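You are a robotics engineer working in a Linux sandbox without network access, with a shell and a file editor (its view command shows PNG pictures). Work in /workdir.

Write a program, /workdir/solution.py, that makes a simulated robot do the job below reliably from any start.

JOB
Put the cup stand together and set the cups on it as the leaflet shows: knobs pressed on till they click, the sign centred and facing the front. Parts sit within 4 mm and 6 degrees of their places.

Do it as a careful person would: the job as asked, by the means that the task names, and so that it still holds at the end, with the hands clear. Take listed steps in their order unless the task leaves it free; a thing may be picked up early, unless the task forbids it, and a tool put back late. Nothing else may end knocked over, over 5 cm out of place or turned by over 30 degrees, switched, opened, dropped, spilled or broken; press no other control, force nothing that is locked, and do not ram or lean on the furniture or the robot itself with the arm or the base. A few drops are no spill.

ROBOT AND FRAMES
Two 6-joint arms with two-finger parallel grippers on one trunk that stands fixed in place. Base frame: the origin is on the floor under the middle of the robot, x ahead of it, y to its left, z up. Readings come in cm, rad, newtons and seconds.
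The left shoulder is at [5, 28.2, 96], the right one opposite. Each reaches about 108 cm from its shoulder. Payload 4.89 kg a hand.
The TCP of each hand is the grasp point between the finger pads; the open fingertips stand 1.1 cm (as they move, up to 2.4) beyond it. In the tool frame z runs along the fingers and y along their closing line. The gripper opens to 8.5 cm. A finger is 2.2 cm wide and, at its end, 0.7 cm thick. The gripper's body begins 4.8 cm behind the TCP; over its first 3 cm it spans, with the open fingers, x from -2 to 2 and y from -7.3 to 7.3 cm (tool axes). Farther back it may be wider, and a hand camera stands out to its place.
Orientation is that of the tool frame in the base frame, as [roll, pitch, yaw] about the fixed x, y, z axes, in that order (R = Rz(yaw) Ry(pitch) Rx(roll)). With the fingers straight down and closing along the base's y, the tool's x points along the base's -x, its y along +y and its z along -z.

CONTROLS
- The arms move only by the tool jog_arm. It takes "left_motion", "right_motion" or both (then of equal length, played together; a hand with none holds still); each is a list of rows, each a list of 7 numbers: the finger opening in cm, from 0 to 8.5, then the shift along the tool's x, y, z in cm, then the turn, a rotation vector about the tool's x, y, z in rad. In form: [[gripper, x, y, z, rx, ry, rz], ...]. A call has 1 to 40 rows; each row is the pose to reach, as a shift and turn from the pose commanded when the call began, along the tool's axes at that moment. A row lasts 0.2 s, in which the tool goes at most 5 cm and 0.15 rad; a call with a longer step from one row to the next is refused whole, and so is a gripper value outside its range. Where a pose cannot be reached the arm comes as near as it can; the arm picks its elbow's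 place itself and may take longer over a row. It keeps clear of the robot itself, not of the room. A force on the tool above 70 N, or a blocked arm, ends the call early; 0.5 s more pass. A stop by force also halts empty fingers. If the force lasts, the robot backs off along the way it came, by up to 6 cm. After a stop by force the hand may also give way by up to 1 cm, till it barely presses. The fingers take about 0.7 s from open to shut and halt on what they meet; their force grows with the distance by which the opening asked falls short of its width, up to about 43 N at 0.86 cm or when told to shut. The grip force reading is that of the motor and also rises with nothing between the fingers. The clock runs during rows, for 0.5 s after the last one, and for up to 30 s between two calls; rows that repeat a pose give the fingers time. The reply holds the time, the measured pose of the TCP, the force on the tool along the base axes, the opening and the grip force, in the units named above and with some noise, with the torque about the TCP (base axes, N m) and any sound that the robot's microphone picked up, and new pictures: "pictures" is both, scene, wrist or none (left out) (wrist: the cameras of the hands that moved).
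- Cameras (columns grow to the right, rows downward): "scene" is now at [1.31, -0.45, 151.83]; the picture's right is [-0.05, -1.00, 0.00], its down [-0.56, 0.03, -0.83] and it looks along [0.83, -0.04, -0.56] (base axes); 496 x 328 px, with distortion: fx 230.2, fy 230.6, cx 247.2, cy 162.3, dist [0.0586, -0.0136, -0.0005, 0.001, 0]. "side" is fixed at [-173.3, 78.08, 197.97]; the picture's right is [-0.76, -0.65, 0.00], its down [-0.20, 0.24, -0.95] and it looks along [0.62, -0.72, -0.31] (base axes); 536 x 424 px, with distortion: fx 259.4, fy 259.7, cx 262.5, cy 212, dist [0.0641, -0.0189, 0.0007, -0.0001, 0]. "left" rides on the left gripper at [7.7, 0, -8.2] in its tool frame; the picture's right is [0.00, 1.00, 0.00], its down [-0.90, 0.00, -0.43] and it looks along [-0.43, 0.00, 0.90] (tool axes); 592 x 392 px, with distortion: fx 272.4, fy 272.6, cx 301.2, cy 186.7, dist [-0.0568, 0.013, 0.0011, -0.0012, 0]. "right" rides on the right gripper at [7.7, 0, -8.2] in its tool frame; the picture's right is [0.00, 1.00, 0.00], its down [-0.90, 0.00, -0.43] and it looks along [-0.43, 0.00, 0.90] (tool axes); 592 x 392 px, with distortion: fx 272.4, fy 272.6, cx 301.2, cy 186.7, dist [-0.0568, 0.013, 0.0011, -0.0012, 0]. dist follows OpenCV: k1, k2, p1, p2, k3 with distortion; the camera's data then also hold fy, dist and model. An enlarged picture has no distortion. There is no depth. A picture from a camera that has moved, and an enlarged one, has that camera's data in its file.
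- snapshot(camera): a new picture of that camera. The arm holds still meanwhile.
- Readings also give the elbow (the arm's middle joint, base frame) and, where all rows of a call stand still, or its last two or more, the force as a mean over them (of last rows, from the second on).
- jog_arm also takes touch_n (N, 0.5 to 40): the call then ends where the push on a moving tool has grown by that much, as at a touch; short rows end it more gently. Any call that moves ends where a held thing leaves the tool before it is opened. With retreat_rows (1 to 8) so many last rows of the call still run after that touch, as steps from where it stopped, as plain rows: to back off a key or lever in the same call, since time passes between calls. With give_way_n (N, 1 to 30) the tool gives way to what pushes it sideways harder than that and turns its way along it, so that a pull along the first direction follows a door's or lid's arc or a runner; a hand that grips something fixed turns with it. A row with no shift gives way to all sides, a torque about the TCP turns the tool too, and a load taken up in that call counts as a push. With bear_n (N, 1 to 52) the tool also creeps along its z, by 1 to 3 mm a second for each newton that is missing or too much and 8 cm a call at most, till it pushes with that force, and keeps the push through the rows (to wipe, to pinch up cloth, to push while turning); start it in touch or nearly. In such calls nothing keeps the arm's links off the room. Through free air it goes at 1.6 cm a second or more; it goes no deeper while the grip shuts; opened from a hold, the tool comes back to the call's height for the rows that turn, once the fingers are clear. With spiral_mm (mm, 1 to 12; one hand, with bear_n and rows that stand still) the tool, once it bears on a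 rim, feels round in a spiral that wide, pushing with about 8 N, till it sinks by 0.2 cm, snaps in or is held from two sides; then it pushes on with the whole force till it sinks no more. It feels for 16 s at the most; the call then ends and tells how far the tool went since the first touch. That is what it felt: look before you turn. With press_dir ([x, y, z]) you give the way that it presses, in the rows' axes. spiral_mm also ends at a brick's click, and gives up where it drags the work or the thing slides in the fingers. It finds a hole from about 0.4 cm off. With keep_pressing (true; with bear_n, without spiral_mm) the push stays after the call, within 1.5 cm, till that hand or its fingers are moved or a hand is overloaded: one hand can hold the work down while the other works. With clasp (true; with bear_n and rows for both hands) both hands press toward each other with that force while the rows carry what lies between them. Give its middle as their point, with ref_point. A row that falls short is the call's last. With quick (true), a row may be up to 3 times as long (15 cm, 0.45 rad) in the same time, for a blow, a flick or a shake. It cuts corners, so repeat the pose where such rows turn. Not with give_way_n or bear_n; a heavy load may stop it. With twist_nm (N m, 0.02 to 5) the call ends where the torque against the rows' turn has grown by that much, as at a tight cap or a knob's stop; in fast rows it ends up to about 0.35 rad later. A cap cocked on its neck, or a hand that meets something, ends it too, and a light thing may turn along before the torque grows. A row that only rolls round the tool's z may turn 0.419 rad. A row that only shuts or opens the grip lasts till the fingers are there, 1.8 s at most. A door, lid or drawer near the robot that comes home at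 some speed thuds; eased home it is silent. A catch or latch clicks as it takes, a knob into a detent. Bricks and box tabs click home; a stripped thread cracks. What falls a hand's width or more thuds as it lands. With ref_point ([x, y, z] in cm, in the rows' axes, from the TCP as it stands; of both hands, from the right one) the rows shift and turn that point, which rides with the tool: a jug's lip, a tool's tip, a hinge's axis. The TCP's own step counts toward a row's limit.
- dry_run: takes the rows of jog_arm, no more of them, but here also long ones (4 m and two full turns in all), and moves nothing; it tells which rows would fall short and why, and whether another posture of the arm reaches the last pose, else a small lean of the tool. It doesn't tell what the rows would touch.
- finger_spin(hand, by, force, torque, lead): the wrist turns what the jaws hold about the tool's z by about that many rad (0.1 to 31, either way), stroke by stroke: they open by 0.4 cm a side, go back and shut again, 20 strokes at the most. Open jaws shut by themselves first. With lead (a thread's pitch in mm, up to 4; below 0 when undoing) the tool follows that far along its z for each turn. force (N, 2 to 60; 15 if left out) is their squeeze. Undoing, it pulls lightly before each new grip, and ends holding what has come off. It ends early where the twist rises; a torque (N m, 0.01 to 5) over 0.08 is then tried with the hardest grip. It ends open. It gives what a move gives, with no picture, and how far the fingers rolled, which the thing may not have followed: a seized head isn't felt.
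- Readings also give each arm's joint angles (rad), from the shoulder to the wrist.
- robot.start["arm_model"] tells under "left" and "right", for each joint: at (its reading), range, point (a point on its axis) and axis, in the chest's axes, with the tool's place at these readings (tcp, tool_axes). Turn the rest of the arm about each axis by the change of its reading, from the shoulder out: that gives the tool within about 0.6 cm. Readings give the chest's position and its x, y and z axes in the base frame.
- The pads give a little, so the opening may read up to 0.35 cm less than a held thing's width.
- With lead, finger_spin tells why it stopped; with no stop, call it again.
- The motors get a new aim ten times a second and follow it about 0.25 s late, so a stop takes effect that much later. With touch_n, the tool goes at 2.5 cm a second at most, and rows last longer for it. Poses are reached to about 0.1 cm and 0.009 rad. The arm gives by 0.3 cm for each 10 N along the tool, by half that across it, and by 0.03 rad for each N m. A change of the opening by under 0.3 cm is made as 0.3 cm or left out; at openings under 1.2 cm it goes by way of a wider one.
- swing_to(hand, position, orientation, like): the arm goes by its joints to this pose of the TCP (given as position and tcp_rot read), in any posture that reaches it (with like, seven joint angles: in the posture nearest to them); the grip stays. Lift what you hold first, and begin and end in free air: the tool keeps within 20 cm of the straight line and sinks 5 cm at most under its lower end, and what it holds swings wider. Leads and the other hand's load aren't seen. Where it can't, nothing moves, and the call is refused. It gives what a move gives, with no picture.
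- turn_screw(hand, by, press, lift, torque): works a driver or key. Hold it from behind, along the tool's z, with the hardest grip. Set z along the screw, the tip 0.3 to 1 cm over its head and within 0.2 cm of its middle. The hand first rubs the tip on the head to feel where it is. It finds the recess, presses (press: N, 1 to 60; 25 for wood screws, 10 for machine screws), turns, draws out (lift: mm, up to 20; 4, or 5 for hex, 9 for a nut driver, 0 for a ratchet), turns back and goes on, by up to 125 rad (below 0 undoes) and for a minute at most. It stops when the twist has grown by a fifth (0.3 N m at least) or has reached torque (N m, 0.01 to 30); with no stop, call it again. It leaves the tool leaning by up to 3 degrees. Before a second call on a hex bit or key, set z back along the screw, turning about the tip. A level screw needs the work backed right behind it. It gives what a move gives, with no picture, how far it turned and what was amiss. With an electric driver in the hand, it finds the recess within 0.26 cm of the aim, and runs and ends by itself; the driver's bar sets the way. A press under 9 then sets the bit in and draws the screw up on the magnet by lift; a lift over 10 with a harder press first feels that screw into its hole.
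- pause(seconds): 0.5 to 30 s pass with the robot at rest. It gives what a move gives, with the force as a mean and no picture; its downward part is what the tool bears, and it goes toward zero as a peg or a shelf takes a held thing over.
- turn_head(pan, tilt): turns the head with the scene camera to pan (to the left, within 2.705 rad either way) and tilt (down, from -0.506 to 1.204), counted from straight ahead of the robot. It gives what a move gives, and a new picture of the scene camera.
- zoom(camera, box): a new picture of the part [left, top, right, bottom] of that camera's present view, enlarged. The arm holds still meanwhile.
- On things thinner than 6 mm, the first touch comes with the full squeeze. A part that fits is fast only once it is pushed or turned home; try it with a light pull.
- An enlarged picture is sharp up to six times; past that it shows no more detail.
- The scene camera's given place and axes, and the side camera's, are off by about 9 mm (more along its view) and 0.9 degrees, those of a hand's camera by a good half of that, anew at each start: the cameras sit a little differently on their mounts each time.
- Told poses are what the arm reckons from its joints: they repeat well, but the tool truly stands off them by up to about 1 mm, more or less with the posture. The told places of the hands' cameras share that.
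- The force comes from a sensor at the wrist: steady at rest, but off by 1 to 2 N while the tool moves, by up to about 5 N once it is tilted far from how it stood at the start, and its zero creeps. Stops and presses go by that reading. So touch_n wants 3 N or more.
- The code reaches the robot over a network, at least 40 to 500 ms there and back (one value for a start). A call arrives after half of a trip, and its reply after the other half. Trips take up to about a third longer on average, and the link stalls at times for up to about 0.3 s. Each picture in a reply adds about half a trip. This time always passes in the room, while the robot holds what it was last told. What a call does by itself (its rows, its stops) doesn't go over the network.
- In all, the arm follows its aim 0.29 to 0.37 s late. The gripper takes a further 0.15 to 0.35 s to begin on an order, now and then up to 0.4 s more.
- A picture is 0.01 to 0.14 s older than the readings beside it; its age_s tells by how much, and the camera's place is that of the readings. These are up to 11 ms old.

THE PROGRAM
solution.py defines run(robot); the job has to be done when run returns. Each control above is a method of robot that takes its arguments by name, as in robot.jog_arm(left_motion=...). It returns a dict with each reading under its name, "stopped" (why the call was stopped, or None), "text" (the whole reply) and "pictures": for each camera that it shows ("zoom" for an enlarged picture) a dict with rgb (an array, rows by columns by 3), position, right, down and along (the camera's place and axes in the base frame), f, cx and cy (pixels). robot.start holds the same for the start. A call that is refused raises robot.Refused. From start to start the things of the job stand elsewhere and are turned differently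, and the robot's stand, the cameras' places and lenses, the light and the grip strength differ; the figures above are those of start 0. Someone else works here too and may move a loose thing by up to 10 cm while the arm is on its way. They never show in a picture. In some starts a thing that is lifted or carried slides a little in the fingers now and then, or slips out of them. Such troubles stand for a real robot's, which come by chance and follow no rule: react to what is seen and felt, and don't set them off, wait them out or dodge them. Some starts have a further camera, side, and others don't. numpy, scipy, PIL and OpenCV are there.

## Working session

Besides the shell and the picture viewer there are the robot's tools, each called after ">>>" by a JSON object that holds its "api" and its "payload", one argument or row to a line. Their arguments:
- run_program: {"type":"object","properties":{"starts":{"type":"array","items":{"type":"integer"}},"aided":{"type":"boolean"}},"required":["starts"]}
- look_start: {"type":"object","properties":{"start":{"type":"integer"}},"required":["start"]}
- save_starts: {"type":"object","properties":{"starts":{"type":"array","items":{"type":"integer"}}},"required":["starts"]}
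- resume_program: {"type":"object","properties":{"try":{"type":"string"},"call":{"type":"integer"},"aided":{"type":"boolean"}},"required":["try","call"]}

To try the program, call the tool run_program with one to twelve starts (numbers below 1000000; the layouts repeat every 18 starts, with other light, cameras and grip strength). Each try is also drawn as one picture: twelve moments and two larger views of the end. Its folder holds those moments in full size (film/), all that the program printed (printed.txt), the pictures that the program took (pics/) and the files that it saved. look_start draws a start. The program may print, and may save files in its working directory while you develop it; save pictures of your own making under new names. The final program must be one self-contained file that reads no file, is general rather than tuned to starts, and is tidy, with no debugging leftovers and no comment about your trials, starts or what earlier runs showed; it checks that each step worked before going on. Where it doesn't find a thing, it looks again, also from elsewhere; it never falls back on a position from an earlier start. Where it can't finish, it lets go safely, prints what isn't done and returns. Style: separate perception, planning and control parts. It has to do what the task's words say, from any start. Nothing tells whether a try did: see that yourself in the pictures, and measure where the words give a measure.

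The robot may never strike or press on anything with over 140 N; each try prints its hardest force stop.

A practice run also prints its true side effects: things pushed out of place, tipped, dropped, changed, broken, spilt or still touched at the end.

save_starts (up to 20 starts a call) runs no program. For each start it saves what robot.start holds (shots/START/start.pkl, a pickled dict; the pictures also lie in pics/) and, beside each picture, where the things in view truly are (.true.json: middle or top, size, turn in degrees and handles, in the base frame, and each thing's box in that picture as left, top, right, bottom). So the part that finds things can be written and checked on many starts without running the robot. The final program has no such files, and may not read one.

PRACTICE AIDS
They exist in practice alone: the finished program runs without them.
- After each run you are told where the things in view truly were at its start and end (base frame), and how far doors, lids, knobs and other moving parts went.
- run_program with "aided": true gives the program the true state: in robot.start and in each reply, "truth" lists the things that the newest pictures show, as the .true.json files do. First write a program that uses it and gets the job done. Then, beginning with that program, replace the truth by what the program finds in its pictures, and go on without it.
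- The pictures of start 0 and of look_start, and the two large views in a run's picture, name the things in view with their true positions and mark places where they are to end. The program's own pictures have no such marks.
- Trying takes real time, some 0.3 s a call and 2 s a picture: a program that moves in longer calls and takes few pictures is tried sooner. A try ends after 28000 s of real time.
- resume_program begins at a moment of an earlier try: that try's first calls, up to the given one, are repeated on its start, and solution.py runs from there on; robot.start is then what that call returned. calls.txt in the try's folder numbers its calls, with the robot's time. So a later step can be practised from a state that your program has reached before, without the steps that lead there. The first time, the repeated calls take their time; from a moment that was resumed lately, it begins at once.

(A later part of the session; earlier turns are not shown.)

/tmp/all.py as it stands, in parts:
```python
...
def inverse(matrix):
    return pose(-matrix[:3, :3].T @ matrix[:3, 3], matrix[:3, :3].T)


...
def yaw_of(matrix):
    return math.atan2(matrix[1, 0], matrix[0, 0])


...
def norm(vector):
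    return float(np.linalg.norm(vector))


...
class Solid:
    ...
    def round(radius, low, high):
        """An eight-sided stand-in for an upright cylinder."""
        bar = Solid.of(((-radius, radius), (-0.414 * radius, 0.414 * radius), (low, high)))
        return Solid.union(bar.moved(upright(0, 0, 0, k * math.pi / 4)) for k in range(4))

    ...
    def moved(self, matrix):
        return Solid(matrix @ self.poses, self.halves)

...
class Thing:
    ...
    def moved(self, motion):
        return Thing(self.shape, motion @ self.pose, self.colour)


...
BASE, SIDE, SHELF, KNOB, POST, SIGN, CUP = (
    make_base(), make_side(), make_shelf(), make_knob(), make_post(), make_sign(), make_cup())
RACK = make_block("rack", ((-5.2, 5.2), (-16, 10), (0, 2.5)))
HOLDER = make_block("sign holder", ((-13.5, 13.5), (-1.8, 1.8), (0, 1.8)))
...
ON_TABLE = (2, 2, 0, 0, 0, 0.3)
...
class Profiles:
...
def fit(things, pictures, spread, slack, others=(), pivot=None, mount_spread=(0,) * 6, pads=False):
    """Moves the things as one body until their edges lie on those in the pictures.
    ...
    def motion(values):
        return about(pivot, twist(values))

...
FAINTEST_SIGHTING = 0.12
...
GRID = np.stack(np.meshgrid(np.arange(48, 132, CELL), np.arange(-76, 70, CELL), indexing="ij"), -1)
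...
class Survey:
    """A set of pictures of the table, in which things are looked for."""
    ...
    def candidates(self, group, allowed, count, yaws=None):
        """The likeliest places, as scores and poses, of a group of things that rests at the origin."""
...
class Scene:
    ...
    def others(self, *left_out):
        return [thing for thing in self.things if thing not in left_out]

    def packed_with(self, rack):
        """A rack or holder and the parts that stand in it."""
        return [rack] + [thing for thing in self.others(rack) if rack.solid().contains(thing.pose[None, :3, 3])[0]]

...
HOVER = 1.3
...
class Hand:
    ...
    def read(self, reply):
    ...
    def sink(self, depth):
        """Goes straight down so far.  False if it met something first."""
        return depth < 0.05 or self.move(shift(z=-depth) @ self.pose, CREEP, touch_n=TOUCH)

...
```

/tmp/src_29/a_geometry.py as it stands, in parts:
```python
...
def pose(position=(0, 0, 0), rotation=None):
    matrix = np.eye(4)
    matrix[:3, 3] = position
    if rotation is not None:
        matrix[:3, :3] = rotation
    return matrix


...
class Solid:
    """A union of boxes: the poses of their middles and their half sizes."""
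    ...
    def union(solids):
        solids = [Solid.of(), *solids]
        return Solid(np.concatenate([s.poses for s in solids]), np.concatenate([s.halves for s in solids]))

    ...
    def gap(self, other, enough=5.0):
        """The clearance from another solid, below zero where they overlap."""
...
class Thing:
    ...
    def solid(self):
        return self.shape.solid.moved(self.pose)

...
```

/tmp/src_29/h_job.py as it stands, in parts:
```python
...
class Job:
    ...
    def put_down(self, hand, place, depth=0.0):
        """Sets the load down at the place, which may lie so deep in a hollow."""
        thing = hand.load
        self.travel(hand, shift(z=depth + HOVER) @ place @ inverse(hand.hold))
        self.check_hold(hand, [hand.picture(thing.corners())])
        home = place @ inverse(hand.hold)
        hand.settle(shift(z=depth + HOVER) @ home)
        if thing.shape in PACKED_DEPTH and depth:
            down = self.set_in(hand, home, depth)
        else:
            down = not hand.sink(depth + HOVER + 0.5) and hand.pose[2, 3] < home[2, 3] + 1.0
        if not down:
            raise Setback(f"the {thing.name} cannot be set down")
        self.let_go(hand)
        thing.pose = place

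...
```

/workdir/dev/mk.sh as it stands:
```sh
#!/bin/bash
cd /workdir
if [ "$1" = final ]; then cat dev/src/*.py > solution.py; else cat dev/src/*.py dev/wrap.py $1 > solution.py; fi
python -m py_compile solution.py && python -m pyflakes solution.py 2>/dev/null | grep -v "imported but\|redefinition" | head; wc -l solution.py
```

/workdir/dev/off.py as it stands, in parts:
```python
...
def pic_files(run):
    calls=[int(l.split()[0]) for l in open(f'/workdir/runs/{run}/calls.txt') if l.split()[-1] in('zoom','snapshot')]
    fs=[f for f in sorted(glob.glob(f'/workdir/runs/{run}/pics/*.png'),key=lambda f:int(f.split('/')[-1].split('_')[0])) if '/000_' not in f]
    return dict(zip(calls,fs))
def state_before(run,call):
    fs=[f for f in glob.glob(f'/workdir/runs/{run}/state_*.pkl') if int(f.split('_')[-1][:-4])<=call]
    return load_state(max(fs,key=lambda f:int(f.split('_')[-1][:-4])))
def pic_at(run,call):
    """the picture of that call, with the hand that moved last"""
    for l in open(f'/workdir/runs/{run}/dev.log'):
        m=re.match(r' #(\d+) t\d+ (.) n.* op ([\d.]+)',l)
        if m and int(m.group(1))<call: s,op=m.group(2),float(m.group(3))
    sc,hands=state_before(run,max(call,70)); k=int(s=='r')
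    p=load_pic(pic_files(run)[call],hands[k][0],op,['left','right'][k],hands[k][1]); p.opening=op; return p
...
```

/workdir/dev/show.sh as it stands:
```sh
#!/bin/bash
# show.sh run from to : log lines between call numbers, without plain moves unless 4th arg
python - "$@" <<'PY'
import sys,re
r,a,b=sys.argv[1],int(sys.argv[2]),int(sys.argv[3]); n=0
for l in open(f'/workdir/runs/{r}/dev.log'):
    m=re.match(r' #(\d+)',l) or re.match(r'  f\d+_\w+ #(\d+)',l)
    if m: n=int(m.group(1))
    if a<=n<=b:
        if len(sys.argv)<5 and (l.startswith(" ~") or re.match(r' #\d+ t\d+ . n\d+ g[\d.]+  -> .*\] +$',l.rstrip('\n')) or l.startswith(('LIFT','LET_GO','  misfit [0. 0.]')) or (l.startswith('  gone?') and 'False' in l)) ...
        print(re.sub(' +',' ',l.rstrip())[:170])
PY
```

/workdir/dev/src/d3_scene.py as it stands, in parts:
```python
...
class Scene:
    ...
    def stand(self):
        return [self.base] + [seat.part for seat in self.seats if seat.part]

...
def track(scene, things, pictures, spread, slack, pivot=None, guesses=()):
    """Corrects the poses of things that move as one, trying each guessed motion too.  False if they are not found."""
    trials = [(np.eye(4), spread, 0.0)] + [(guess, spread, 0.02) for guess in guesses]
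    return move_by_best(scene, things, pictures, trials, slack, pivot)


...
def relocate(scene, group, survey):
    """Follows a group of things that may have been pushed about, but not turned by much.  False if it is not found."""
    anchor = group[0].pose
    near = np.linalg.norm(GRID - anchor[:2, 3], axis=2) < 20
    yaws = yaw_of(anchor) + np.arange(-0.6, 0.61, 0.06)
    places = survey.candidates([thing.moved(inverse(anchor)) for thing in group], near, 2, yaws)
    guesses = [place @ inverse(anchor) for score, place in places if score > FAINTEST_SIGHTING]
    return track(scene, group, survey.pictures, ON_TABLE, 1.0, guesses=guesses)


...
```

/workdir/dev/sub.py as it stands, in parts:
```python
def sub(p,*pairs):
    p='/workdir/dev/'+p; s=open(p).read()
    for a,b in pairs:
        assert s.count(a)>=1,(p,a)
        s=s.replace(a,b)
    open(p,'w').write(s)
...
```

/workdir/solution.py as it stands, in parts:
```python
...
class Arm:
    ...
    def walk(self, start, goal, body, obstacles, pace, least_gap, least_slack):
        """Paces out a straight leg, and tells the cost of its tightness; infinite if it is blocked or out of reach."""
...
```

```bash
cd /workdir/dev && for a in "029_start226 100 135" "029_start232 66 100" "029_start231 118 150" "029_start234 140 172"; do echo "== $a"; ./show.sh $a | cut -c1-170 | head -36; done
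```

```text
== 029_start226 100 135
 #100 t379 l n15 g0.0 {'touch_n': 5.0} -> [70.44 37.27 75.7 ] op 1.73 F [-0.5, 0.6, 1.6] T [-0.08, -0.08, 0.0] stopped in row 15 (left hand): TOUCH
 f013_knob #103 sup 1.00/1.00 n 24 d [ 0.01 0.06 0. 0. 0. -0.85] OK
SET_ASIDE knob left cost 0.3 grip [0. 0. 2.64] tilt 0.00
TAKE knob left cost 0.3 grip [0. 0. 2.64] tilt 0.00
 f014_knob #105 sup 1.00/1.00 n 24 d [ 0.01 0.04 0. 0. 0. -1.22] OK
 #107 t415 l n6 g3.5 {'touch_n': 5.0} -> [73.96 -5.14 75.72] op 3.57 F [-0.1, 0.3, 0.5] T [-0.05, -0.01, 0.01]
PUT_DOWN [69.2 17.6 73.05]
 #111 t426 l n2 g0.0 {'touch_n': 12.5} -> [69.22 17.54 77.44] op 1.8 F [-0.8, 0.0, 9.2] T [0.14, 0.05, 0.01]
 f015_heldknob #112 sup 1.00/1.00 n 9 d [ 0.05 -0.03 0.04 0. -0.02 -0. ] OK
 #116 t433 l n15 g0.0 {'touch_n': 5.0} -> [69.3 17.64 77.44] op 1.8 F [0.1, -0.7, 4.5] T [-0.02, 0.04, 0.0] stopped in row 4 (left hand): TOUCH
SETBACK the knob cannot be set down
PUT_DOWN [73.97 -5.15 73.05]
 #120 t442 l n2 g0.0 {'touch_n': 12.5} -> [74.04 -5.1 78.42] op 1.8 F [-0.4, 0.4, 0.4] T [-0.07, -0.06, 0.01]
 f016_heldknob #121 sup 1.00/1.00 n 9 d [-0.02 -0.02 0.02 -0. -0.02 -0. ] OK
 #123 t451 l n27 g0.0 {'touch_n': 5.0} -> [74.06 -5.11 75.71] op 1.8 F [0.1, -0.2, 1.3] T [0.02, -0.03, 0.0] stopped in row 27 (left hand): TOUCH
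LAY_DOWN
LAY_DOWN
LOOK_AGAIN
 f017_base #134 sup 0.96/0.90 n 979 d [ 0.1 -0.01 0. 0. 0. 0.04] OK
 f018_rack #134 sup 0.86/0.82 n 1224 d [ 0.04 0.01 0. 0. 0. -0.23] OK
 f019_signholder #134 sup 0.69/0.59 n 480 d [-0.07 0.02 0. 0. 0. -0.16] OK
 f020_shelf #134 sup 0.77/0.63 n 366 d [ 0.03 -0.02 0. 0. 0. 0.09] OK
 f021_shelf #134 sup 0.76/0.68 n 386 d [-0.03 0.03 0. 0. 0. -0.02] OK
 f022_shelf #134 sup 0.72/0.64 n 484 d [ 0.02 -0.01 0. 0. 0. -0. ] OK
 f023_cup #134 sup 0.93/0.89 n 118 d [-0.02 0.04 0. 0. 0. 0.83] OK
 f024_cup #134 sup 0.80/0.76 n 155 d [-0.03 0.01 0. 0. 0. 0.35] OK
 f025_cup #134 sup 0.94/0.88 n 111 d [-0.02 0.05 0. 0. 0. 1.26] OK
 f026_cup #134 sup 0.87/0.78 n 110 d [0.11 0.03 0. 0. 0. 0.32] OK
 f027_cup #134 sup 0.83/0.76 n 142 d [-0.02 0.05 0. 0. 0. 1. ] OK
 f028_cup #134 sup 0.78/0.72 n 179 d [ 0.02 -0.05 0. 0. 0. -0.96] OK
 f029_knob #134 sup 1.00/1.00 n 48 d [-0.17 -0.04 0. 0. 0. 0.94] OK
 f030_knob #134 sup 1.00/1.00 n 72 d [ 0.08 -0.07 0. 0. 0. -0.12] OK
 f031_knob #134 sup 0.23/0.09 n 72 d [-0.06 -0.15 0. 0. 0. 0.17] BAD
 gone? knob [73.96 17.51 73.05] 0.21 72 True
 f032_knob #134 sup 1.00/1.00 n 96 d [-0.01 -0.01 0. 0. 0. 0.49] OK
 f033_knob #134 sup 0.97/0.96 n 72 d [ 0.06 -0.13 0. 0. 0. 0.17] OK
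== 029_start232 66 100
 #68 t213 l n7 g3.5 {'touch_n': 12.5} -> [74.23 -5.41 80.15] op 3.57 F [-0.1, -0.4, 0.4] T [0.06, 0.0, 0.02]
 f008_knob #69 sup 1.00/1.00 n 24 d [ 0.06 -0.03 0. 0. 0. 0.66] OK
 #71 t217 l n7 g3.5 {'touch_n': 5.0} -> [74.33 -5.44 75.72] op 3.57 F [0.6, 0.1, -0.6] T [-0.02, 0.08, 0.02]
PUT_DOWN [69.6 20. 73.07]
 #75 t227 l n2 g0.0 {'touch_n': 12.5} -> [69.6 19.98 77.09] op 1.77 F [0.5, -0.2, 0.5] T [0.03, 0.08, 0.03]
 f009_heldknob #76 sup 1.00/1.00 n 4 d [-0.28 0.04 0.39 -0.01 5.86 -0. ] OK
 #78 t235 l n15 g0.0 {'touch_n': 5.0} -> [69.11 20.09 75.76] op 1.77 F [-0.2, -0.3, 4.8] T [0.1, 0.2, 0.02]
SETBACK the knob cannot be set down
PUT_DOWN [74.32 -5.43 73.07]
 #82 t244 l n2 g0.0 {'touch_n': 12.5} -> [73.9 -5.25 78.79] op 1.77 F [0.6, -0.4, 0.5] T [0.07, 0.08, 0.03]
 f010_heldknob #83 sup 0.75/0.57 n 6 d [-0.06 0.01 0.22 -0. -4.57 -0. ] OK
 #87 t256 l n27 g0.0 {'touch_n': 5.0} -> [73.96 -5.34 75.83] op 1.77 F [0.9, -0.7, 0.8] T [0.1, 0.13, 0.02]
SETBACK the knob cannot be set down
LAY_DOWN
 #89 t261 l n2 g0.0 {'touch_n': 12.5} -> [ 74.41 -15.47 79.3 ] op 1.77 F [0.4, -1.0, 0.4] T [0.15, 0.04, 0.03]
 #90 t264 l n14 g0.0 {'touch_n': 5.0} -> [ 74.44 -15.51 75.71] op 1.77 F [1.1, -0.3, 1.0] T [0.03, 0.17, 0.03] stopped in row 14 (left hand): TOUCH
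LAY_DOWN
LOOK_AGAIN
== 029_start231 118 150
 peck #121-126 at [-0.03 -0.14 0.83] h 0.17 end [-0.02 -0.16 0.19] F [ 0.3 -0.7 0.4] Ty -0.08 T
 #127 t337 r n5 g0.0 {'bear_n': 12} -> [81.92 1.41 83.56] op 1.59 F [-2.3, -1.8, 10.7] T [0.04, 0.06, 0.0]
 SEATED side right True 17 [-0. -0.09 0.17] toolx [-0. -0.96 -0.29]
SITS_WELL side [-10. -1.5 1.2]
 f016_base #131 sup 0.87/0.79 n 109 d [-0.02 0.16 0. 0. 0. -0.24] OK
 f017_side #131 sup 0.97/0.91 n 146 d [ 0.02 -0.46 0.23 -1.81 0.08 0.13] OK
 f018_base #133 sup 0.97/0.93 n 148 d [ 0.02 -0.01 0. 0. 0. 0.08] OK
 f019_side #133 sup 0.90/0.84 n 249 d [-0.01 -0.56 0.4 -2.74 0.1 0.03] OK
 f020_base #135 sup 0.98/0.96 n 286 d [-0.01 0.01 0. 0. 0. 0.01] OK
 f021_side #135 sup 0.91/0.86 n 377 d [-0.01 -0.57 0.35 -2.76 0.14 0.04] OK
 f022_side #135 sup 0.91/0.86 n 377 d [ 0. -0. 0. 0. -0. 0.] OK
 f023_side #135 sup 0.90/0.86 n 377 d [ 0. -0. 0. -0. 0. 0.] OK
 identify side [ 77.82 1.34 74.62 -2.07 2.25 -88.96] -> [ 77.82 1.34 74.62 -2.08 2.25 -88.96] True
SETBACK the side is not seen to sit well
LAY_DOWN
LAY_DOWN
LOOK_AGAIN
 f024_base #145 sup 0.93/0.84 n 816 d [ 0.07 -0.01 0. 0. 0. 0.08] OK
 f025_rack #145 sup 0.85/0.84 n 954 d [-0.07 0.13 0. 0. 0. 0.09] OK
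 f026_signholder #145 sup 0.67/0.54 n 458 d [0.1 0.03 0. 0. 0. 0.12] OK
 f027_side #145 sup 0.83/0.76 n 485 d [ 0.02 -0.07 -0. -0. -0.01 0.24] OK
 f028_shelf #145 sup 0.77/0.65 n 418 d [ 0.1 0.06 0. 0. 0. -0.04] OK
 f029_shelf #145 sup 0.78/0.69 n 433 d [ 0.06 0.04 0. 0. 0. -0.03] OK
 f030_shelf #145 sup 0.75/0.59 n 407 d [0.11 0.06 0. 0. 0. 0.04] OK
 f031_cup #145 sup 0.93/0.89 n 138 d [ 0.02 0.06 0. 0. 0. -1.29] OK
 f032_cup #145 sup 0.75/0.73 n 155 d [ 0.05 0.04 0. 0. 0. -2.25] OK
 f033_cup #145 sup 0.92/0.90 n 50 d [ 0.17 -0.01 0. 0. 0. -1.02] OK
 f034_cup #145 sup 0.94/0.88 n 140 d [0.09 0.13 0. 0. 0. 0.54] OK
 f035_cup #145 sup 0.64/0.60 n 181 d [ 0.06 0.11 0. 0. 0. -1.22] OK
 f036_cup #145 sup 0.77/0.75 n 176 d [0.07 0.12 0. 0. 0. 3.07] OK
 f037_knob #145 sup 1.00/1.00 n 72 d [ 0.07 -0.02 0. 0. 0. 0.88] OK
 f038_knob #145 sup 0.99/0.98 n 96 d [ 0.03 0.04 0. 0. 0. -0.07] OK
 f039_knob #145 sup 0.99/0.98 n 96 d [-0.03 -0.07 0. 0. 0. -0.9 ] OK
 f040_knob #145 sup 0.97/0.94 n 96 d [0.04 0.06 0. 0. 0. 1.34] OK
 f041_knob #145 sup 1.00/1.00 n 96 d [0.03 0.05 0. 0. 0. 0.04] OK
 f042_knob #145 sup 1.00/1.00 n 72 d [ 0.08 0. 0. 0. 0. -0.92] OK
== 029_start234 140 172
 peck #140-149 at [-0.03 -0.18 1.33] h 0.11 end [ 0.01 -0.22 0.14] F [-1. -1. 1.2] Ty 0.05 T
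 SEATED side right True 24 [ 0. -0.14 0.11] toolx [-0. -0.96 -0.29]
SITS_WELL side [-10. -1.5 1.2]
 f019_base #153 sup 0.96/0.93 n 121 d [ 0.03 -0.01 0. 0. 0. 0.11] OK
 f020_side #153 sup 0.98/0.92 n 146 d [ 0.03 -0.34 0.3 -1.92 -0.15 -0.18] OK
 f021_base #155 sup 0.97/0.95 n 170 d [ 0.01 -0.02 0. 0. 0. 0.05] OK
 f022_side #155 sup 0.89/0.80 n 274 d [-0. -0.38 0.33 -2.41 0.08 -0.13] OK
 f023_base #157 sup 0.99/0.97 n 284 d [ 0. 0.02 0. 0. 0. -0.02] OK
 f024_side #157 sup 0.88/0.81 n 400 d [ 0.01 -0.4 0.35 -2.56 0.01 -0.12] OK
 f025_side #157 sup 0.88/0.81 n 400 d [-0. -0. 0. -0. 0. 0.] OK
 f026_side #157 sup 0.88/0.81 n 400 d [ 0. -0. 0. 0. -0. -0.] OK
 identify side [ 76.01 6.82 74.57 -2.03 1.98 -88.31] -> [ 76.01 6.83 74.57 -2.03 1.98 -88.31] True
SETBACK the side is not seen to sit well
LAY_DOWN
LAY_DOWN
LOOK_AGAIN
 f027_base #167 sup 0.95/0.91 n 774 d [0.03 0. 0. 0. 0. 0.11] OK
 f028_rack #167 sup 0.88/0.87 n 1124 d [ 0. 0.02 0. 0. 0. -0.01] OK
 f029_signholder #167 sup 0.63/0.56 n 451 d [ 0.07 0.01 0. 0. 0. -0.12] OK
 f030_side #167 sup 0.81/0.75 n 431 d [ 0.05 -0.02 -0. -0. -0. 0.07] OK
 f031_shelf #167 sup 0.79/0.71 n 379 d [-0.02 0.02 0. 0. 0. 0.1 ] OK
 f032_shelf #167 sup 0.79/0.64 n 324 d [-0.04 -0.01 0. 0. 0. 0.03] OK
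 f033_shelf #167 sup 0.75/0.67 n 365 d [ 0.01 -0. 0. 0. 0. 0.05] OK
 f034_cup #167 sup 0.82/0.77 n 130 d [ 0.05 -0.04 0. 0. 0. -0.64] OK
 f035_cup #167 sup 0.82/0.78 n 165 d [0. 0.01 0. 0. 0. 1.8 ] OK
 f036_cup #167 sup 0.96/0.92 n 117 d [-0.02 0.01 0. 0. 0. 0.1 ] OK
 f037_cup #167 sup 0.90/0.88 n 168 d [-0.03 0.08 0. 0. 0. -2.29] OK
 f038_cup #167 sup 0.75/0.72 n 148 d [-0.02 0.04 0. 0. 0. 2.35] OK
 f039_cup #167 sup 0.65/0.58 n 184 d [0.01 0.01 0. 0. 0. 0.76] OK
 f040_knob #167 sup 1.00/1.00 n 72 d [-0.02 0.01 0. 0. 0. 0.47] OK
 f041_knob #167 sup 0.97/0.96 n 67 d [-0.02 -0.07 0. 0. 0. -0.34] OK
 f042_knob #167 sup 1.00/1.00 n 96 d [ 0.06 -0.07 0. 0. 0. 0.49] OK
 f043_knob #167 sup 1.00/1.00 n 72 d [ 0.08 -0.01 0. 0. 0. -0.67] OK
 f044_knob #167 sup 1.00/1.00 n 96 d [0. 0.02 0. 0. 0. 1.59] OK
 f045_knob #167 sup 1.00/1.00 n 72 d [ 0.15 -0.1 0. 0. 0. -0.28] OK
SEARCH
```

```bash
cd /workdir/dev && for a in "029_start230 128 185" "029_start227 48 100" "029_start229 196 250"; do echo "== $a"; ./show.sh $a | grep -v "_cup\|_shelf\|_rack\|holder\|_knob .*OK" | cut -c1-200 | head -40; done; grep -h "SETBACK" /workdir/runs/029_*/dev.log | grep -c "came up"
```

```text
== 029_start230 128 185
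TAKE base left cost 0.9 grip [-12.16 -8. 3.85] tilt 0.00
 f020_base #131 sup 0.96/0.95 n 115 d [0.09 0.09 0. 0. 0. 0.13] OK
 #133 t411 l n6 g3.5 {'touch_n': 5.0} -> [85.91 13.54 76.88] op 3.48 F [-0.7, 0.5, 0.1] T [-0.08, -0.1, 0.0]
 f021_base #141 sup 0.99/0.99 n 471 d [-0.51 1.42 0. 0. 0. 3.64] OK
SETBACK the base is not where it was slid
LAY_DOWN
LAY_DOWN
LOOK_AGAIN
 f022_base #150 sup 0.96/0.94 n 981 d [-0.05 -0.03 0. 0. 0. -0.06] OK
SEARCH
 face 0.342909574508667
 f040_sign #152 sup 1.00/1.00 n 110 d [-0.01 0.09 0. 0. 0. -0.14] OK
 things 23 missing [] empty 20
FILL side [-10. -1.5 1.2]
PLACE_BASE
TAKE base left cost 0.1 grip [-12.16 0. 3.85] tilt 0.00
 #155 t490 l n6 g3.5 {'touch_n': 12.5} -> [81.94 14.84 81.31] op 3.52 F [-0.4, 0.2, -0.3] T [-0.01, -0.07, 0.0]
 f041_base #156 sup 0.98/0.96 n 106 d [ 0.02 -0.04 0. 0. 0. 0.06] OK
 #158 t494 l n7 g3.5 {'touch_n': 5.0} -> [81.88 14.74 76.82] op 3.52 F [-0.9, 0.4, 0.3] T [-0.05, -0.14, 0.01]
 f042_base #166 sup 1.00/0.99 n 485 d [0.07 0.37 0. 0. 0. 1.27] OK
BRING side right cost 3.2 grip [-0. 3.74 9.04] tilt 0.45 side [-10. -1.5 1.2]
TAKE side right cost 3.2 grip [-0. 3.74 9.04] tilt 0.45
 #169 t523 r n3 g3.3 {'touch_n': 12.5} -> [ 97.53 -17.42 88.05] op 3.19 F [-0.4, -0.1, 0.0] T [0.02, -0.06, 0.06]
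 f043_side #170 sup 0.88/0.84 n 90 d [-0.06 -0.03 0. 0. 0. -0.04] OK
 #172 t527 r n7 g3.3 {'touch_n': 5.0} -> [ 97.47 -17.35 83.55] op 3.19 F [-0.6, 0.3, -0.6] T [-0.02, -0.1, 0.03]
 #176 t539 r n2 g0.0 {'touch_n': 12.5} -> [81.38 12.65 85.39] op 1.61 F [-0.2, 0.0, -1.2] T [0.03, -0.02, 0.06]
LINE_UP side [-10. -1.5 1.2]
 f044_heldside #177 sup 0.84/0.76 n 71 d [-0.02 -0.01 -0.01 -0.02 -0.07 -0.03] OK
 f045_base #177 sup 1.00/1.00 n 76 d [-0.09 -0.18 0. 0. 0. -0.07] OK
INSERT side [-10. -1.5 1.2]
 peck #183-193 at [0.02 0.03 2.03] h 0.01 end [0. 0.02 0.01] F [0.6 0.1 0.5] Ty -0.17 T
 SEATED side right True 13 [0.01 0.02 0.01] toolx [-0. -0.9 -0.43]
== 029_start227 48 100
 f003_base #48 sup 0.99/0.97 n 477 d [-0.01 0.41 0. 0. 0. 1.21] OK
BRING side right cost 3.2 grip [-0. 3.74 9.04] tilt 0.45 side [-10. -1.5 1.2]
TAKE side right cost 3.2 grip [-0. 3.74 9.04] tilt 0.45
 #51 t169 r n3 g3.3 {'touch_n': 12.5} -> [ 89.57 -21.23 88.07] op 3.31 F [-0.7, 0.4, -0.7] T [-0.04, -0.12, -0.03]
 f004_side #52 sup 0.88/0.79 n 96 d [ 0.01 -0.06 0. 0. 0. 0.01] OK
 #54 t174 r n6 g3.3 {'touch_n': 5.0} -> [ 89.47 -21.26 83.58] op 3.31 F [-0.5, -0.1, -0.4] T [0.02, -0.08, -0.01]
 #57 t183 r n21 g0.0 -> [84.9 5.57 88.54] op 0.0 F [-0.3, -0.5, -1.1] T [0.07, -0.1, -0.01] stopped in row 19 (right hand): the held thing left the tool
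SETBACK stopped in row 19 (right hand): the held thing left the tool; the commanded pose is now the measured one
LAY_DOWN
LAY_DOWN
LOOK_AGAIN
 f005_base #70 sup 0.94/0.83 n 1023 d [-0.02 -0.06 0. 0. 0. -0.15] OK
SEARCH
FIND_STRAYS side [-10. -1.5 1.2]
 f023_side #76 sup 0.92/0.87 n 404 d [ 0.01 0.04 -0. -0.02 -0.07 -0.05] OK
 f024_side #76 sup 0.92/0.87 n 404 d [-0. -0. 0. 0. -0. -0.] OK
 identify side [ 81.95 0.02 74.97 0.31 0.05 -89.23] -> [ 81.99 0. 74.97 0.24 0.02 -89.28] True
 face 0.36744385957717896
 f025_sign #78 sup 0.98/0.92 n 110 d [-0.01 0.03 0. 0. 0. -0.08] OK
 things 23 missing [] empty 20
FILL side [-10. -1.5 1.2]
BRING side left cost 1.2 grip [-0. 3.91 9.09] tilt 0.15 side [-10. -1.5 1.2]
TAKE side left cost 1.2 grip [-0. 3.91 9.09] tilt 0.15
 #81 t271 l n5 g3.3 {'touch_n': 12.5} -> [85.84 0.03 88.62] op 3.24 F [-1.1, -0.6, -0.1] T [0.06, -0.09, 0.03]
 f026_side #82 sup 0.98/0.89 n 111 d [ 0.07 0.1 -0. 0. -0. -0.03] OK
 #84 t275 l n6 g3.3 {'touch_n': 5.0} -> [85.97 -0.09 84.09] op 3.24 F [-0.1, -0.3, 0.0] T [0.03, 0.02, 0.01]
 #88 t285 l n2 g0.0 {'touch_n': 12.5} -> [84.65 8.22 85.88] op 1.58 F [-1.2, -1.1, 6.7] T [0.11, -0.11, 0.03]
LINE_UP side [-10. -1.5 1.2]
 f027_heldside #89 sup 0.61/0.43 n 77 d [ 0.31 0.05 -0. 0.1 -6.27 -0.04] OK
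 f028_base #89 sup 0.81/0.72 n 90 d [-0.08 -0.04 0. 0. 0. 0.04] OK
 f029_heldside #93 sup 0.87/0.65 n 98 d [-0. -0.09 2.16 -0.01 -1.72 -0.04] OK
 f030_base #93 sup 0.87/0.85 n 95 d [ 0. 0.05 0. 0. 0. -0.05] OK
 f031_heldside #97 sup 0.85/0.70 n 98 d [-0.02 0.01 0.04 0.24 0.09 -0.23] OK
 f032_base #97 sup 0.90/0.89 n 110 d [-0.09 0.04 0. 0. 0. -0.02] OK
INSERT side [-10. -1.5 1.2]
== 029_start229 196 250
 #198 t687 l n6 g7.3 {'touch_n': 12.5} -> [84.23 20.75 79.93] op 7.28 F [-0.5, 0.9, 0.2] T [-0.12, -0.09, -0.01]
 #201 t692 l n7 g7.3 {'touch_n': 5.0} -> [84.15 20.85 75.44] op 7.28 F [-0.4, 0.6, 0.8] T [-0.08, -0.05, 0.01]
 #204 t701 l n25 g0.0 -> [84.11 20.85 86.31] op 0.0 F [-0.7, 0.5, 0.2] T [-0.08, -0.11, -0.01] stopped in row 5 (left hand): the held thing left the tool
SETBACK stopped in row 5 (left hand): the held thing left the tool; the commanded pose is now the measured one
LAY_DOWN
LAY_DOWN
LOOK_AGAIN
 f050_base #216 sup 0.81/0.72 n 1635 d [-0.11 -0.08 0. 0. 0. 0.16] OK
SEARCH
FIND_STRAYS shelf [ 0. -7.5 4.2]
 identify shelf [ 86.04 20.8 74.63 167.76 6.49 -0.55] -> [ 85.97 20.65 73.12 -0.18 -0.64 -175.88] True
 face 0.34475207328796387
 f069_sign #226 sup 1.00/1.00 n 110 d [-0.06 0.06 0. 0. 0. 0.06] OK
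 things 23 missing [] empty 18
FILL shelf [ 0. -7.5 4.2]
BRING shelf left cost 1.1 grip [-2.16 0. 2.36] tilt 0.15 shelf [ 0. -7.5 4.2]
TAKE shelf left cost 1.1 grip [-2.16 0. 2.36] tilt 0.15
 #229 t802 l n6 g7.3 {'touch_n': 12.5} -> [83.79 20.52 79.99] op 7.36 F [-1.0, 0.6, 0.6] T [-0.1, -0.13, 0.0]
 #232 t807 l n6 g7.3 {'touch_n': 5.0} -> [83.87 20.54 75.47] op 7.36 F [-1.1, 0.0, 1.0] T [0.0, -0.15, 0.03]
 #236 t824 l n5 g0.0 {'touch_n': 12.5} -> [78.14 -9.28 83.16] op 5.6 F [-0.4, 1.3, 0.7] T [-0.09, -0.22, 0.08]
LINE_UP shelf [ 0. -7.5 4.2]
 f071_heldshelf #237 sup 0.89/0.78 n 76 d [ 0.06 -0.04 0.35 -0.01 5.51 -0.1 ] OK
 f072_base #237 sup 0.69/0.60 n 54 d [-0.04 0.06 0. 0. 0. -0.05] OK
 f073_heldshelf #239 sup 0.88/0.78 n 75 d [-0.02 -0.02 0. 0.01 0.01 -0.01] OK
 f074_base #239 sup 0.81/0.76 n 53 d [ 0.02 -0.03 0. 0. 0. 0.06] OK
INSERT shelf [ 0. -7.5 4.2]
 #242 t840 l n40 g0.0 {'touch_n': 5.0} -> [77.91 -9.18 79.99] op 5.6 F [-0.8, 1.1, 1.8] T [-0.1, 0.0, -0.01] stopped in row 33 (left hand): TOUCH
 SEATED shelf left True 1 [ 0.03 -0.01 0.04] toolx [-0.97 0. -0.24]
SITS_WELL shelf [ 0. -7.5 4.2]
 f075_base #246 sup 0.77/0.62 n 222 d [-0.04 0.06 0. 0. 0. 0.15] OK
FILL shelf [ 0. -1.5 7.7]
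BRING shelf left cost 0.4 grip [2. 0. 2.22] tilt 0.00 shelf [ 0. -1.5 7.7]
TAKE shelf left cost 0.4 grip [2. 0. 2.22] tilt 0.00
 #248 t867 l n9 g7.3 {'touch_n': 12.5} -> [78.41 28.6 79.74] op 7.32 F [-0.2, 0.2, 0.2] T [-0.03, -0.05, 0.01]
0
```

```bash
cd /workdir/dev && cat > t_reloc.py <<'EOF'
exec(open('/workdir/dev/off.py').read())
cases=[];total=0
for run in sorted(r.split('/')[-1] for r in glob.glob('/workdir/runs/02[2-9]_*')):
    try: L=open(f'/workdir/runs/{run}/dev.log').read().split('\n')
    except OSError: continue
    for l in L:
        q=re.match(r'  f\d+_(signholder|rack) #(\d+) sup (\S+) n (\d+) d \[(.*?)\] (\w+)',l)
        if q:
            total+=1; d=np.array(q.group(5).split(),float)
            if norm(d[:2])>1.5 and q.group(6)=='OK': cases.append((run,int(q.group(2)),q.group(1),q.group(3),q.group(4),d[[0,1,5]]))
print(total,len(cases))
for run,call,name,sup,n,d in cases:
    sc,_=state_before(run,call); pics=[pic_at(run,c) for c in [c for c in pic_files(run) if c<=call][-4:]]
    S=Survey(pics,sc.height); group=sc.packed_with(next(t for t in sc.things if t.shape is (RACK if name=='rack' else HOLDER)))
    anchor=group[0].pose; near=np.linalg.norm(GRID-anchor[:2,3],axis=2)<20
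    out=[]
    for score,place in [(9,anchor)]+S.candidates([t.moved(inverse(anchor)) for t in group],near,2,yaw_of(anchor)+np.arange(-.6,.61,.06)):
        G=place@inverse(anchor); m=fit([t.moved(G) for t in group],pics,ON_TABLE,1.0,sc.others(*group))
        out.append(f'| {score:.2f} {(m.motion@place)[:2,3].round(0)} m{m.merit:.2f} n{m.seen:.0f}')
    print(run,call,name,len(group),sup,n,d.round(0),*out,flush=True)
EOF
timeout 550 python t_reloc.py
```

```text
540 15
022_start155 402 signholder 1 0.58/0.27 134 [20.  0.  1.] | 9.00 [ 66. -16.] m0.53 n134 | 0.59 [ 65. -35.] m0.53 n226 | 0.52 [66. -1.] m0.00 n0
022_start155 486 signholder 1 0.49/0.42 13 [14.  1.  1.] | 9.00 [66. -2.] m0.00 n0 | 0.53 [66. -2.] m0.55 n6 | 0.51 [ 66. -16.] m0.58 n134
022_start155 570 signholder 1 0.66/0.33 136 [-15.  -1.   4.] | 9.00 [ 66. -16.] m0.56 n137 | 0.57 [ 65. -35.] m0.51 n230 | 0.54 [66. -1.] m0.39 n8
022_start155 950 signholder 1 0.55/0.51 230 [-18.   2.  -7.] | 9.00 [ 65. -35.] m0.50 n237 | 0.58 [ 65. -35.] m0.53 n230 | 0.50 [ 67. -15.] m0.55 n127
024_start172 632 signholder 1 0.66/0.61 64 [-15.   9.  -0.] | 9.00 [ 77. -22.] m0.67 n64 | 0.59 [ 70. -37.] m0.58 n238 | 0.51 [76. -7.] m0.73 n14
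027_start207 576 signholder 1 0.70/0.65 127 [17. -8.  3.] | 9.00 [ 72. -17.] m0.63 n121 | 0.64 [ 64. -34.] m0.68 n229 | 0.35 [ 72. -17.] m0.71 n128
028_start218 387 signholder 2 0.86/0.79 221 [-3. -0. -0.] | 9.00 [ 67. -47.] m0.45 n411 | 0.29 [ 67. -44.] m0.55 n413 | 0.22 [ 74. -29.] m0.47 n280
028_start223 496 signholder 2 0.56/0.47 439 [ 7. -3. 13.] | 9.00 [ 68. -42.] m0.57 n441 | 0.31 [ 68. -43.] m0.57 n441 | 0.22 [ 51. -53.] m0.13 n73
028_start223 607 rack 1 0.60/0.49 293 [  0. -18.  -9.] | 9.00 [ 79. -28.] m0.60 n291 | 0.58 [ 79. -28.] m0.59 n291 | 0.34 [ 77. -21.] m0.32 n207
028_start223 822 rack 1 0.56/0.46 294 [  2.   0. -15.] | 9.00 [ 78. -30.] m0.61 n293 | 0.62 [ 78. -30.] m0.60 n293 | 0.35 [ 89. -15.] m0.52 n43
029_start233 609 signholder 1 0.73/0.70 34 [19. -6.  3.] | 9.00 [ 72. -17.] m0.73 n34 | 0.60 [ 65. -36.] m0.69 n238 | 0.54 [73. -2.] m0.00 n0
029_start233 655 signholder 1 0.56/0.22 6 [14. -2. -6.] | 9.00 [75. -3.] m0.75 n8 | 0.52 [74. -3.] m0.75 n8 | 0.47 [ 72. -18.] m0.57 n50
029_start233 753 signholder 1 0.62/0.27 50 [-15.   3.   4.] | 9.00 [ 72. -18.] m0.67 n96 | 0.61 [ 65. -36.] m0.70 n218 | 0.53 [73. -3.] m0.74 n6
029_start233 796 signholder 1 0.89/0.67 14 [15. -2. -4.] | 9.00 [74. -2.] m0.00 n0 | 0.52 [73. -2.] m0.77 n13 | 0.47 [ 72. -17.] m0.59 n38
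029_start234 632 signholder 1 0.73/0.57 90 [-16.   9.  -1.] | 9.00 [ 73. -18.] m0.70 n90 | 0.66 [ 64. -35.] m0.68 n230 | 0.53 [71. -3.] m0.00 n0
```

```bash
cd /workdir/dev && grep -n "def union" -A5 src/a_geometry.py && grep -n "def gap" -A22 src/a_geometry.py && python - <<'EOF'
exec(open('sub.py').read())
sub('src/d3_scene.py',("""    guesses = [place @ inverse(anchor) for score, place in places if score > FAINTEST_SIGHTING]
    return track(""","""    stand = Solid.union(thing.solid() for thing in scene.stand() if thing not in group)
    guesses = [place @ inverse(anchor) for score, place in places
               if score > FAINTEST_SIGHTING and group[0].shape.solid.moved(place).gap(stand) > -1.0]
    return track("""))
sub('src/h_job.py',("hand.sink(depth + HOVER + 0.5)","hand.sink(depth + HOVER + 1.0)"))
EOF
cat > /tmp/e.py <<'EOF'
exec(open('/workdir/dev/off.py').read())
for run,call,shape in [('022_start155',402,HOLDER),('024_start172',632,HOLDER),('027_start207',576,HOLDER),('028_start218',387,HOLDER),('029_start233',609,HOLDER),('029_start234',632,HOLDER),('029_start234',632,RACK),('029_start234',632,BASE),('029_start230',150,BASE)]:
    sc,_=state_before(run,call); pics=[pic_at(run,c) for c in [c for c in pic_files(run) if c<=call][-4:]]
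    th=next(t for t in sc.things if t.shape is shape); group=sc.stand() if shape is BASE else sc.packed_with(th); a=th.pose[:2,3].copy()
    print(run,call,shape.name,a,relocate(sc,group,Survey(pics,sc.height)),th.pose[:2,3])
EOF
python /tmp/e.py
```

```text
122:    def union(solids):
123-        solids = [Solid.of(), *solids]
124-        return Solid(np.concatenate([s.poses for s in solids]), np.concatenate([s.halves for s in solids]))
125-
126-    def __add__(self, other):
127-        return Solid.union((self, other))
153:    def gap(self, other, enough=5.0):
154-        """The clearance from another solid, below zero where they overlap."""
155-        def extent(solid):
156-            return np.einsum("nij,nj->ni", np.abs(solid.poses[:, :3, :3]), solid.halves)
157-
158-        offset = other.poses[None, :, :3, 3] - self.poses[:, None, :3, 3]
159-        i, j = np.nonzero((np.abs(offset) - extent(self)[:, None] - extent(other)[None]).max(-1) < enough)
160-        if not len(i):
161-            return enough
162-        a, b = self.poses[i, :3, :3], other.poses[j, :3, :3]
163-        a_rows, b_rows = a.transpose(0, 2, 1), b.transpose(0, 2, 1)
164-        axes = unit(np.hstack([a_rows, b_rows, np.cross(a_rows[:, :, None], b_rows[:, None]).reshape(-1, 9, 3)]))
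165-        split = (np.abs(axes @ offset[i, j, :, None]) - np.abs(axes @ a) @ self.halves[i, :, None]
166-                 - np.abs(axes @ b) @ other.halves[j, :, None])[..., 0]
167-        split[np.linalg.norm(axes, axis=2) < 0.5] = -np.inf
168-        return min(enough, float(split.max(1).min()))
169-
170-
171-# An edge sample is one row: its middle, half of its extent, the normals of the
172-# two faces that meet there, a vector to its outer side, the tone of that side
173-# (1 lighter, -1 darker, 0 either) and its weight.
174-MID, EXTENT, FACE_A, FACE_B, OUTWARD = (slice(k, k + 3) for k in range(0, 15, 3))
175-TONE, WEIGHT = 15, 16
022_start155 402 sign holder [ 66.55 -15.69] True [ 66.44 -16.26]
024_start172 632 sign holder [ 76.88 -21.93] True [ 76.89 -21.93]
027_start207 576 sign holder [ 72.12 -17.09] True [ 63.54 -33.71]
028_start218 387 sign holder [ 67.04 -46.96] True [ 67.26 -44.41]
029_start233 609 sign holder [ 72.2  -17.02] True [ 72.19 -17.03]
029_start234 632 sign holder [ 72.56 -18.14] True [ 72.56 -18.13]
029_start234 632 rack [ 88.05 -25.32] True [ 88.05 -25.31]
029_start234 632 base [78.27 -3.15] True [78.27 -3.15]
029_start230 150 base [94.66  2.11] True [82.07  2.59]
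```

```bash
cd /workdir/dev && sed -i 's/state_before(run,call);/state_before(run,call-1);/' /tmp/e.py && python /tmp/e.py && ./mk.sh final && cat > /tmp/lint.py <<'EOF'
import ast,re,collections
s=open('/workdir/solution.py').read(); t=ast.parse(s)
words=collections.Counter(re.findall(r'[A-Za-z_]\w*',s))
defs=[]
for n in ast.walk(t):
    if isinstance(n,(ast.FunctionDef,ast.ClassDef)): defs.append(n.name)
    if isinstance(n,(ast.Import,ast.ImportFrom)): defs+=[(a.asname or a.name) for a in n.names]
for n in t.body:
    if isinstance(n,ast.Assign): defs+=[x.id for tg in n.targets for x in ast.walk(tg) if isinstance(x,ast.Name)]
print('unused',[d for d in defs if words[d]<2 and not d.startswith('__')])
top=[n.name for n in t.body if isinstance(n,(ast.FunctionDef,ast.ClassDef))]
print('dups',[k for k,v in collections.Counter(top).items() if v>1])
print('long',[(i+1,len(l)) for i,l in enumerate(s.split('\n')) if len(l)>132])
print(re.findall(r'.*(?:open\(|pickle|truth|print\(|aided|trial run|debug).*',s))
EOF
python /tmp/lint.py; sed -n 1,45p /workdir/solution.py
```

```text
022_start155 402 sign holder [ 64.88 -35.32] False [ 64.88 -35.32]
024_start172 632 sign holder [ 69.1  -37.31] True [ 69.26 -37.13]
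027_start207 576 sign holder [ 63.69 -33.74] True [ 63.54 -33.7 ]
028_start218 387 sign holder [ 67.04 -46.96] True [ 67.26 -44.41]
029_start233 609 sign holder [ 65.16 -35.93] True [ 65.14 -35.85]
029_start234 632 sign holder [ 64.44 -35.15] True [ 64.43 -35.08]
029_start234 632 rack [ 88.05 -25.26] True [ 88.05 -25.32]
029_start234 632 base [78.26 -3.06] True [78.27 -3.15]
029_start230 150 base [94.66  2.11] True [82.07  2.59]
2657 solution.py
unused ['run']
dups []
long [(923, 133), (945, 134), (979, 140), (995, 136), (1823, 134), (1980, 138)]
['def face_print(sign, picture):', '                face_print(sign, picture)', '        print(f"Stopped, because {setback}.")', '        print("Not in place:", ", ".join(f"{count} x {name}" for name, count in undone.items()))']
"""Puts the cup stand together and sets the cups on it.

Lengths are in cm, angles in rad, forces in N.  A pose is a 4 x 4 matrix.
The file has five parts: geometry, perception, planning, control and the job.
"""
import collections
import contextlib
import copy
import functools
import itertools
import math
from dataclasses import dataclass, field

import cv2
import numpy as np
from scipy.spatial.transform import Rotation

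# =============================================================================
# GEOMETRY
# =============================================================================

UP = np.array([0.0, 0.0, 1.0])
QUARTER = math.pi / 2


def pose(position=(0, 0, 0), rotation=None):
    matrix = np.eye(4)
    matrix[:3, 3] = position
    if rotation is not None:
        matrix[:3, :3] = rotation
    return matrix


def turn(vector):
    """The rotation matrix of a rotation vector."""
    return cv2.Rodrigues(np.asarray(vector, float))[0]


def turn_vector(rotation):
    return Rotation.from_matrix(rotation).as_rotvec()


def twist(vector):
    """The pose of a shift and a rotation vector."""
    return pose(vector[:3], turn(vector[3:6]))
```

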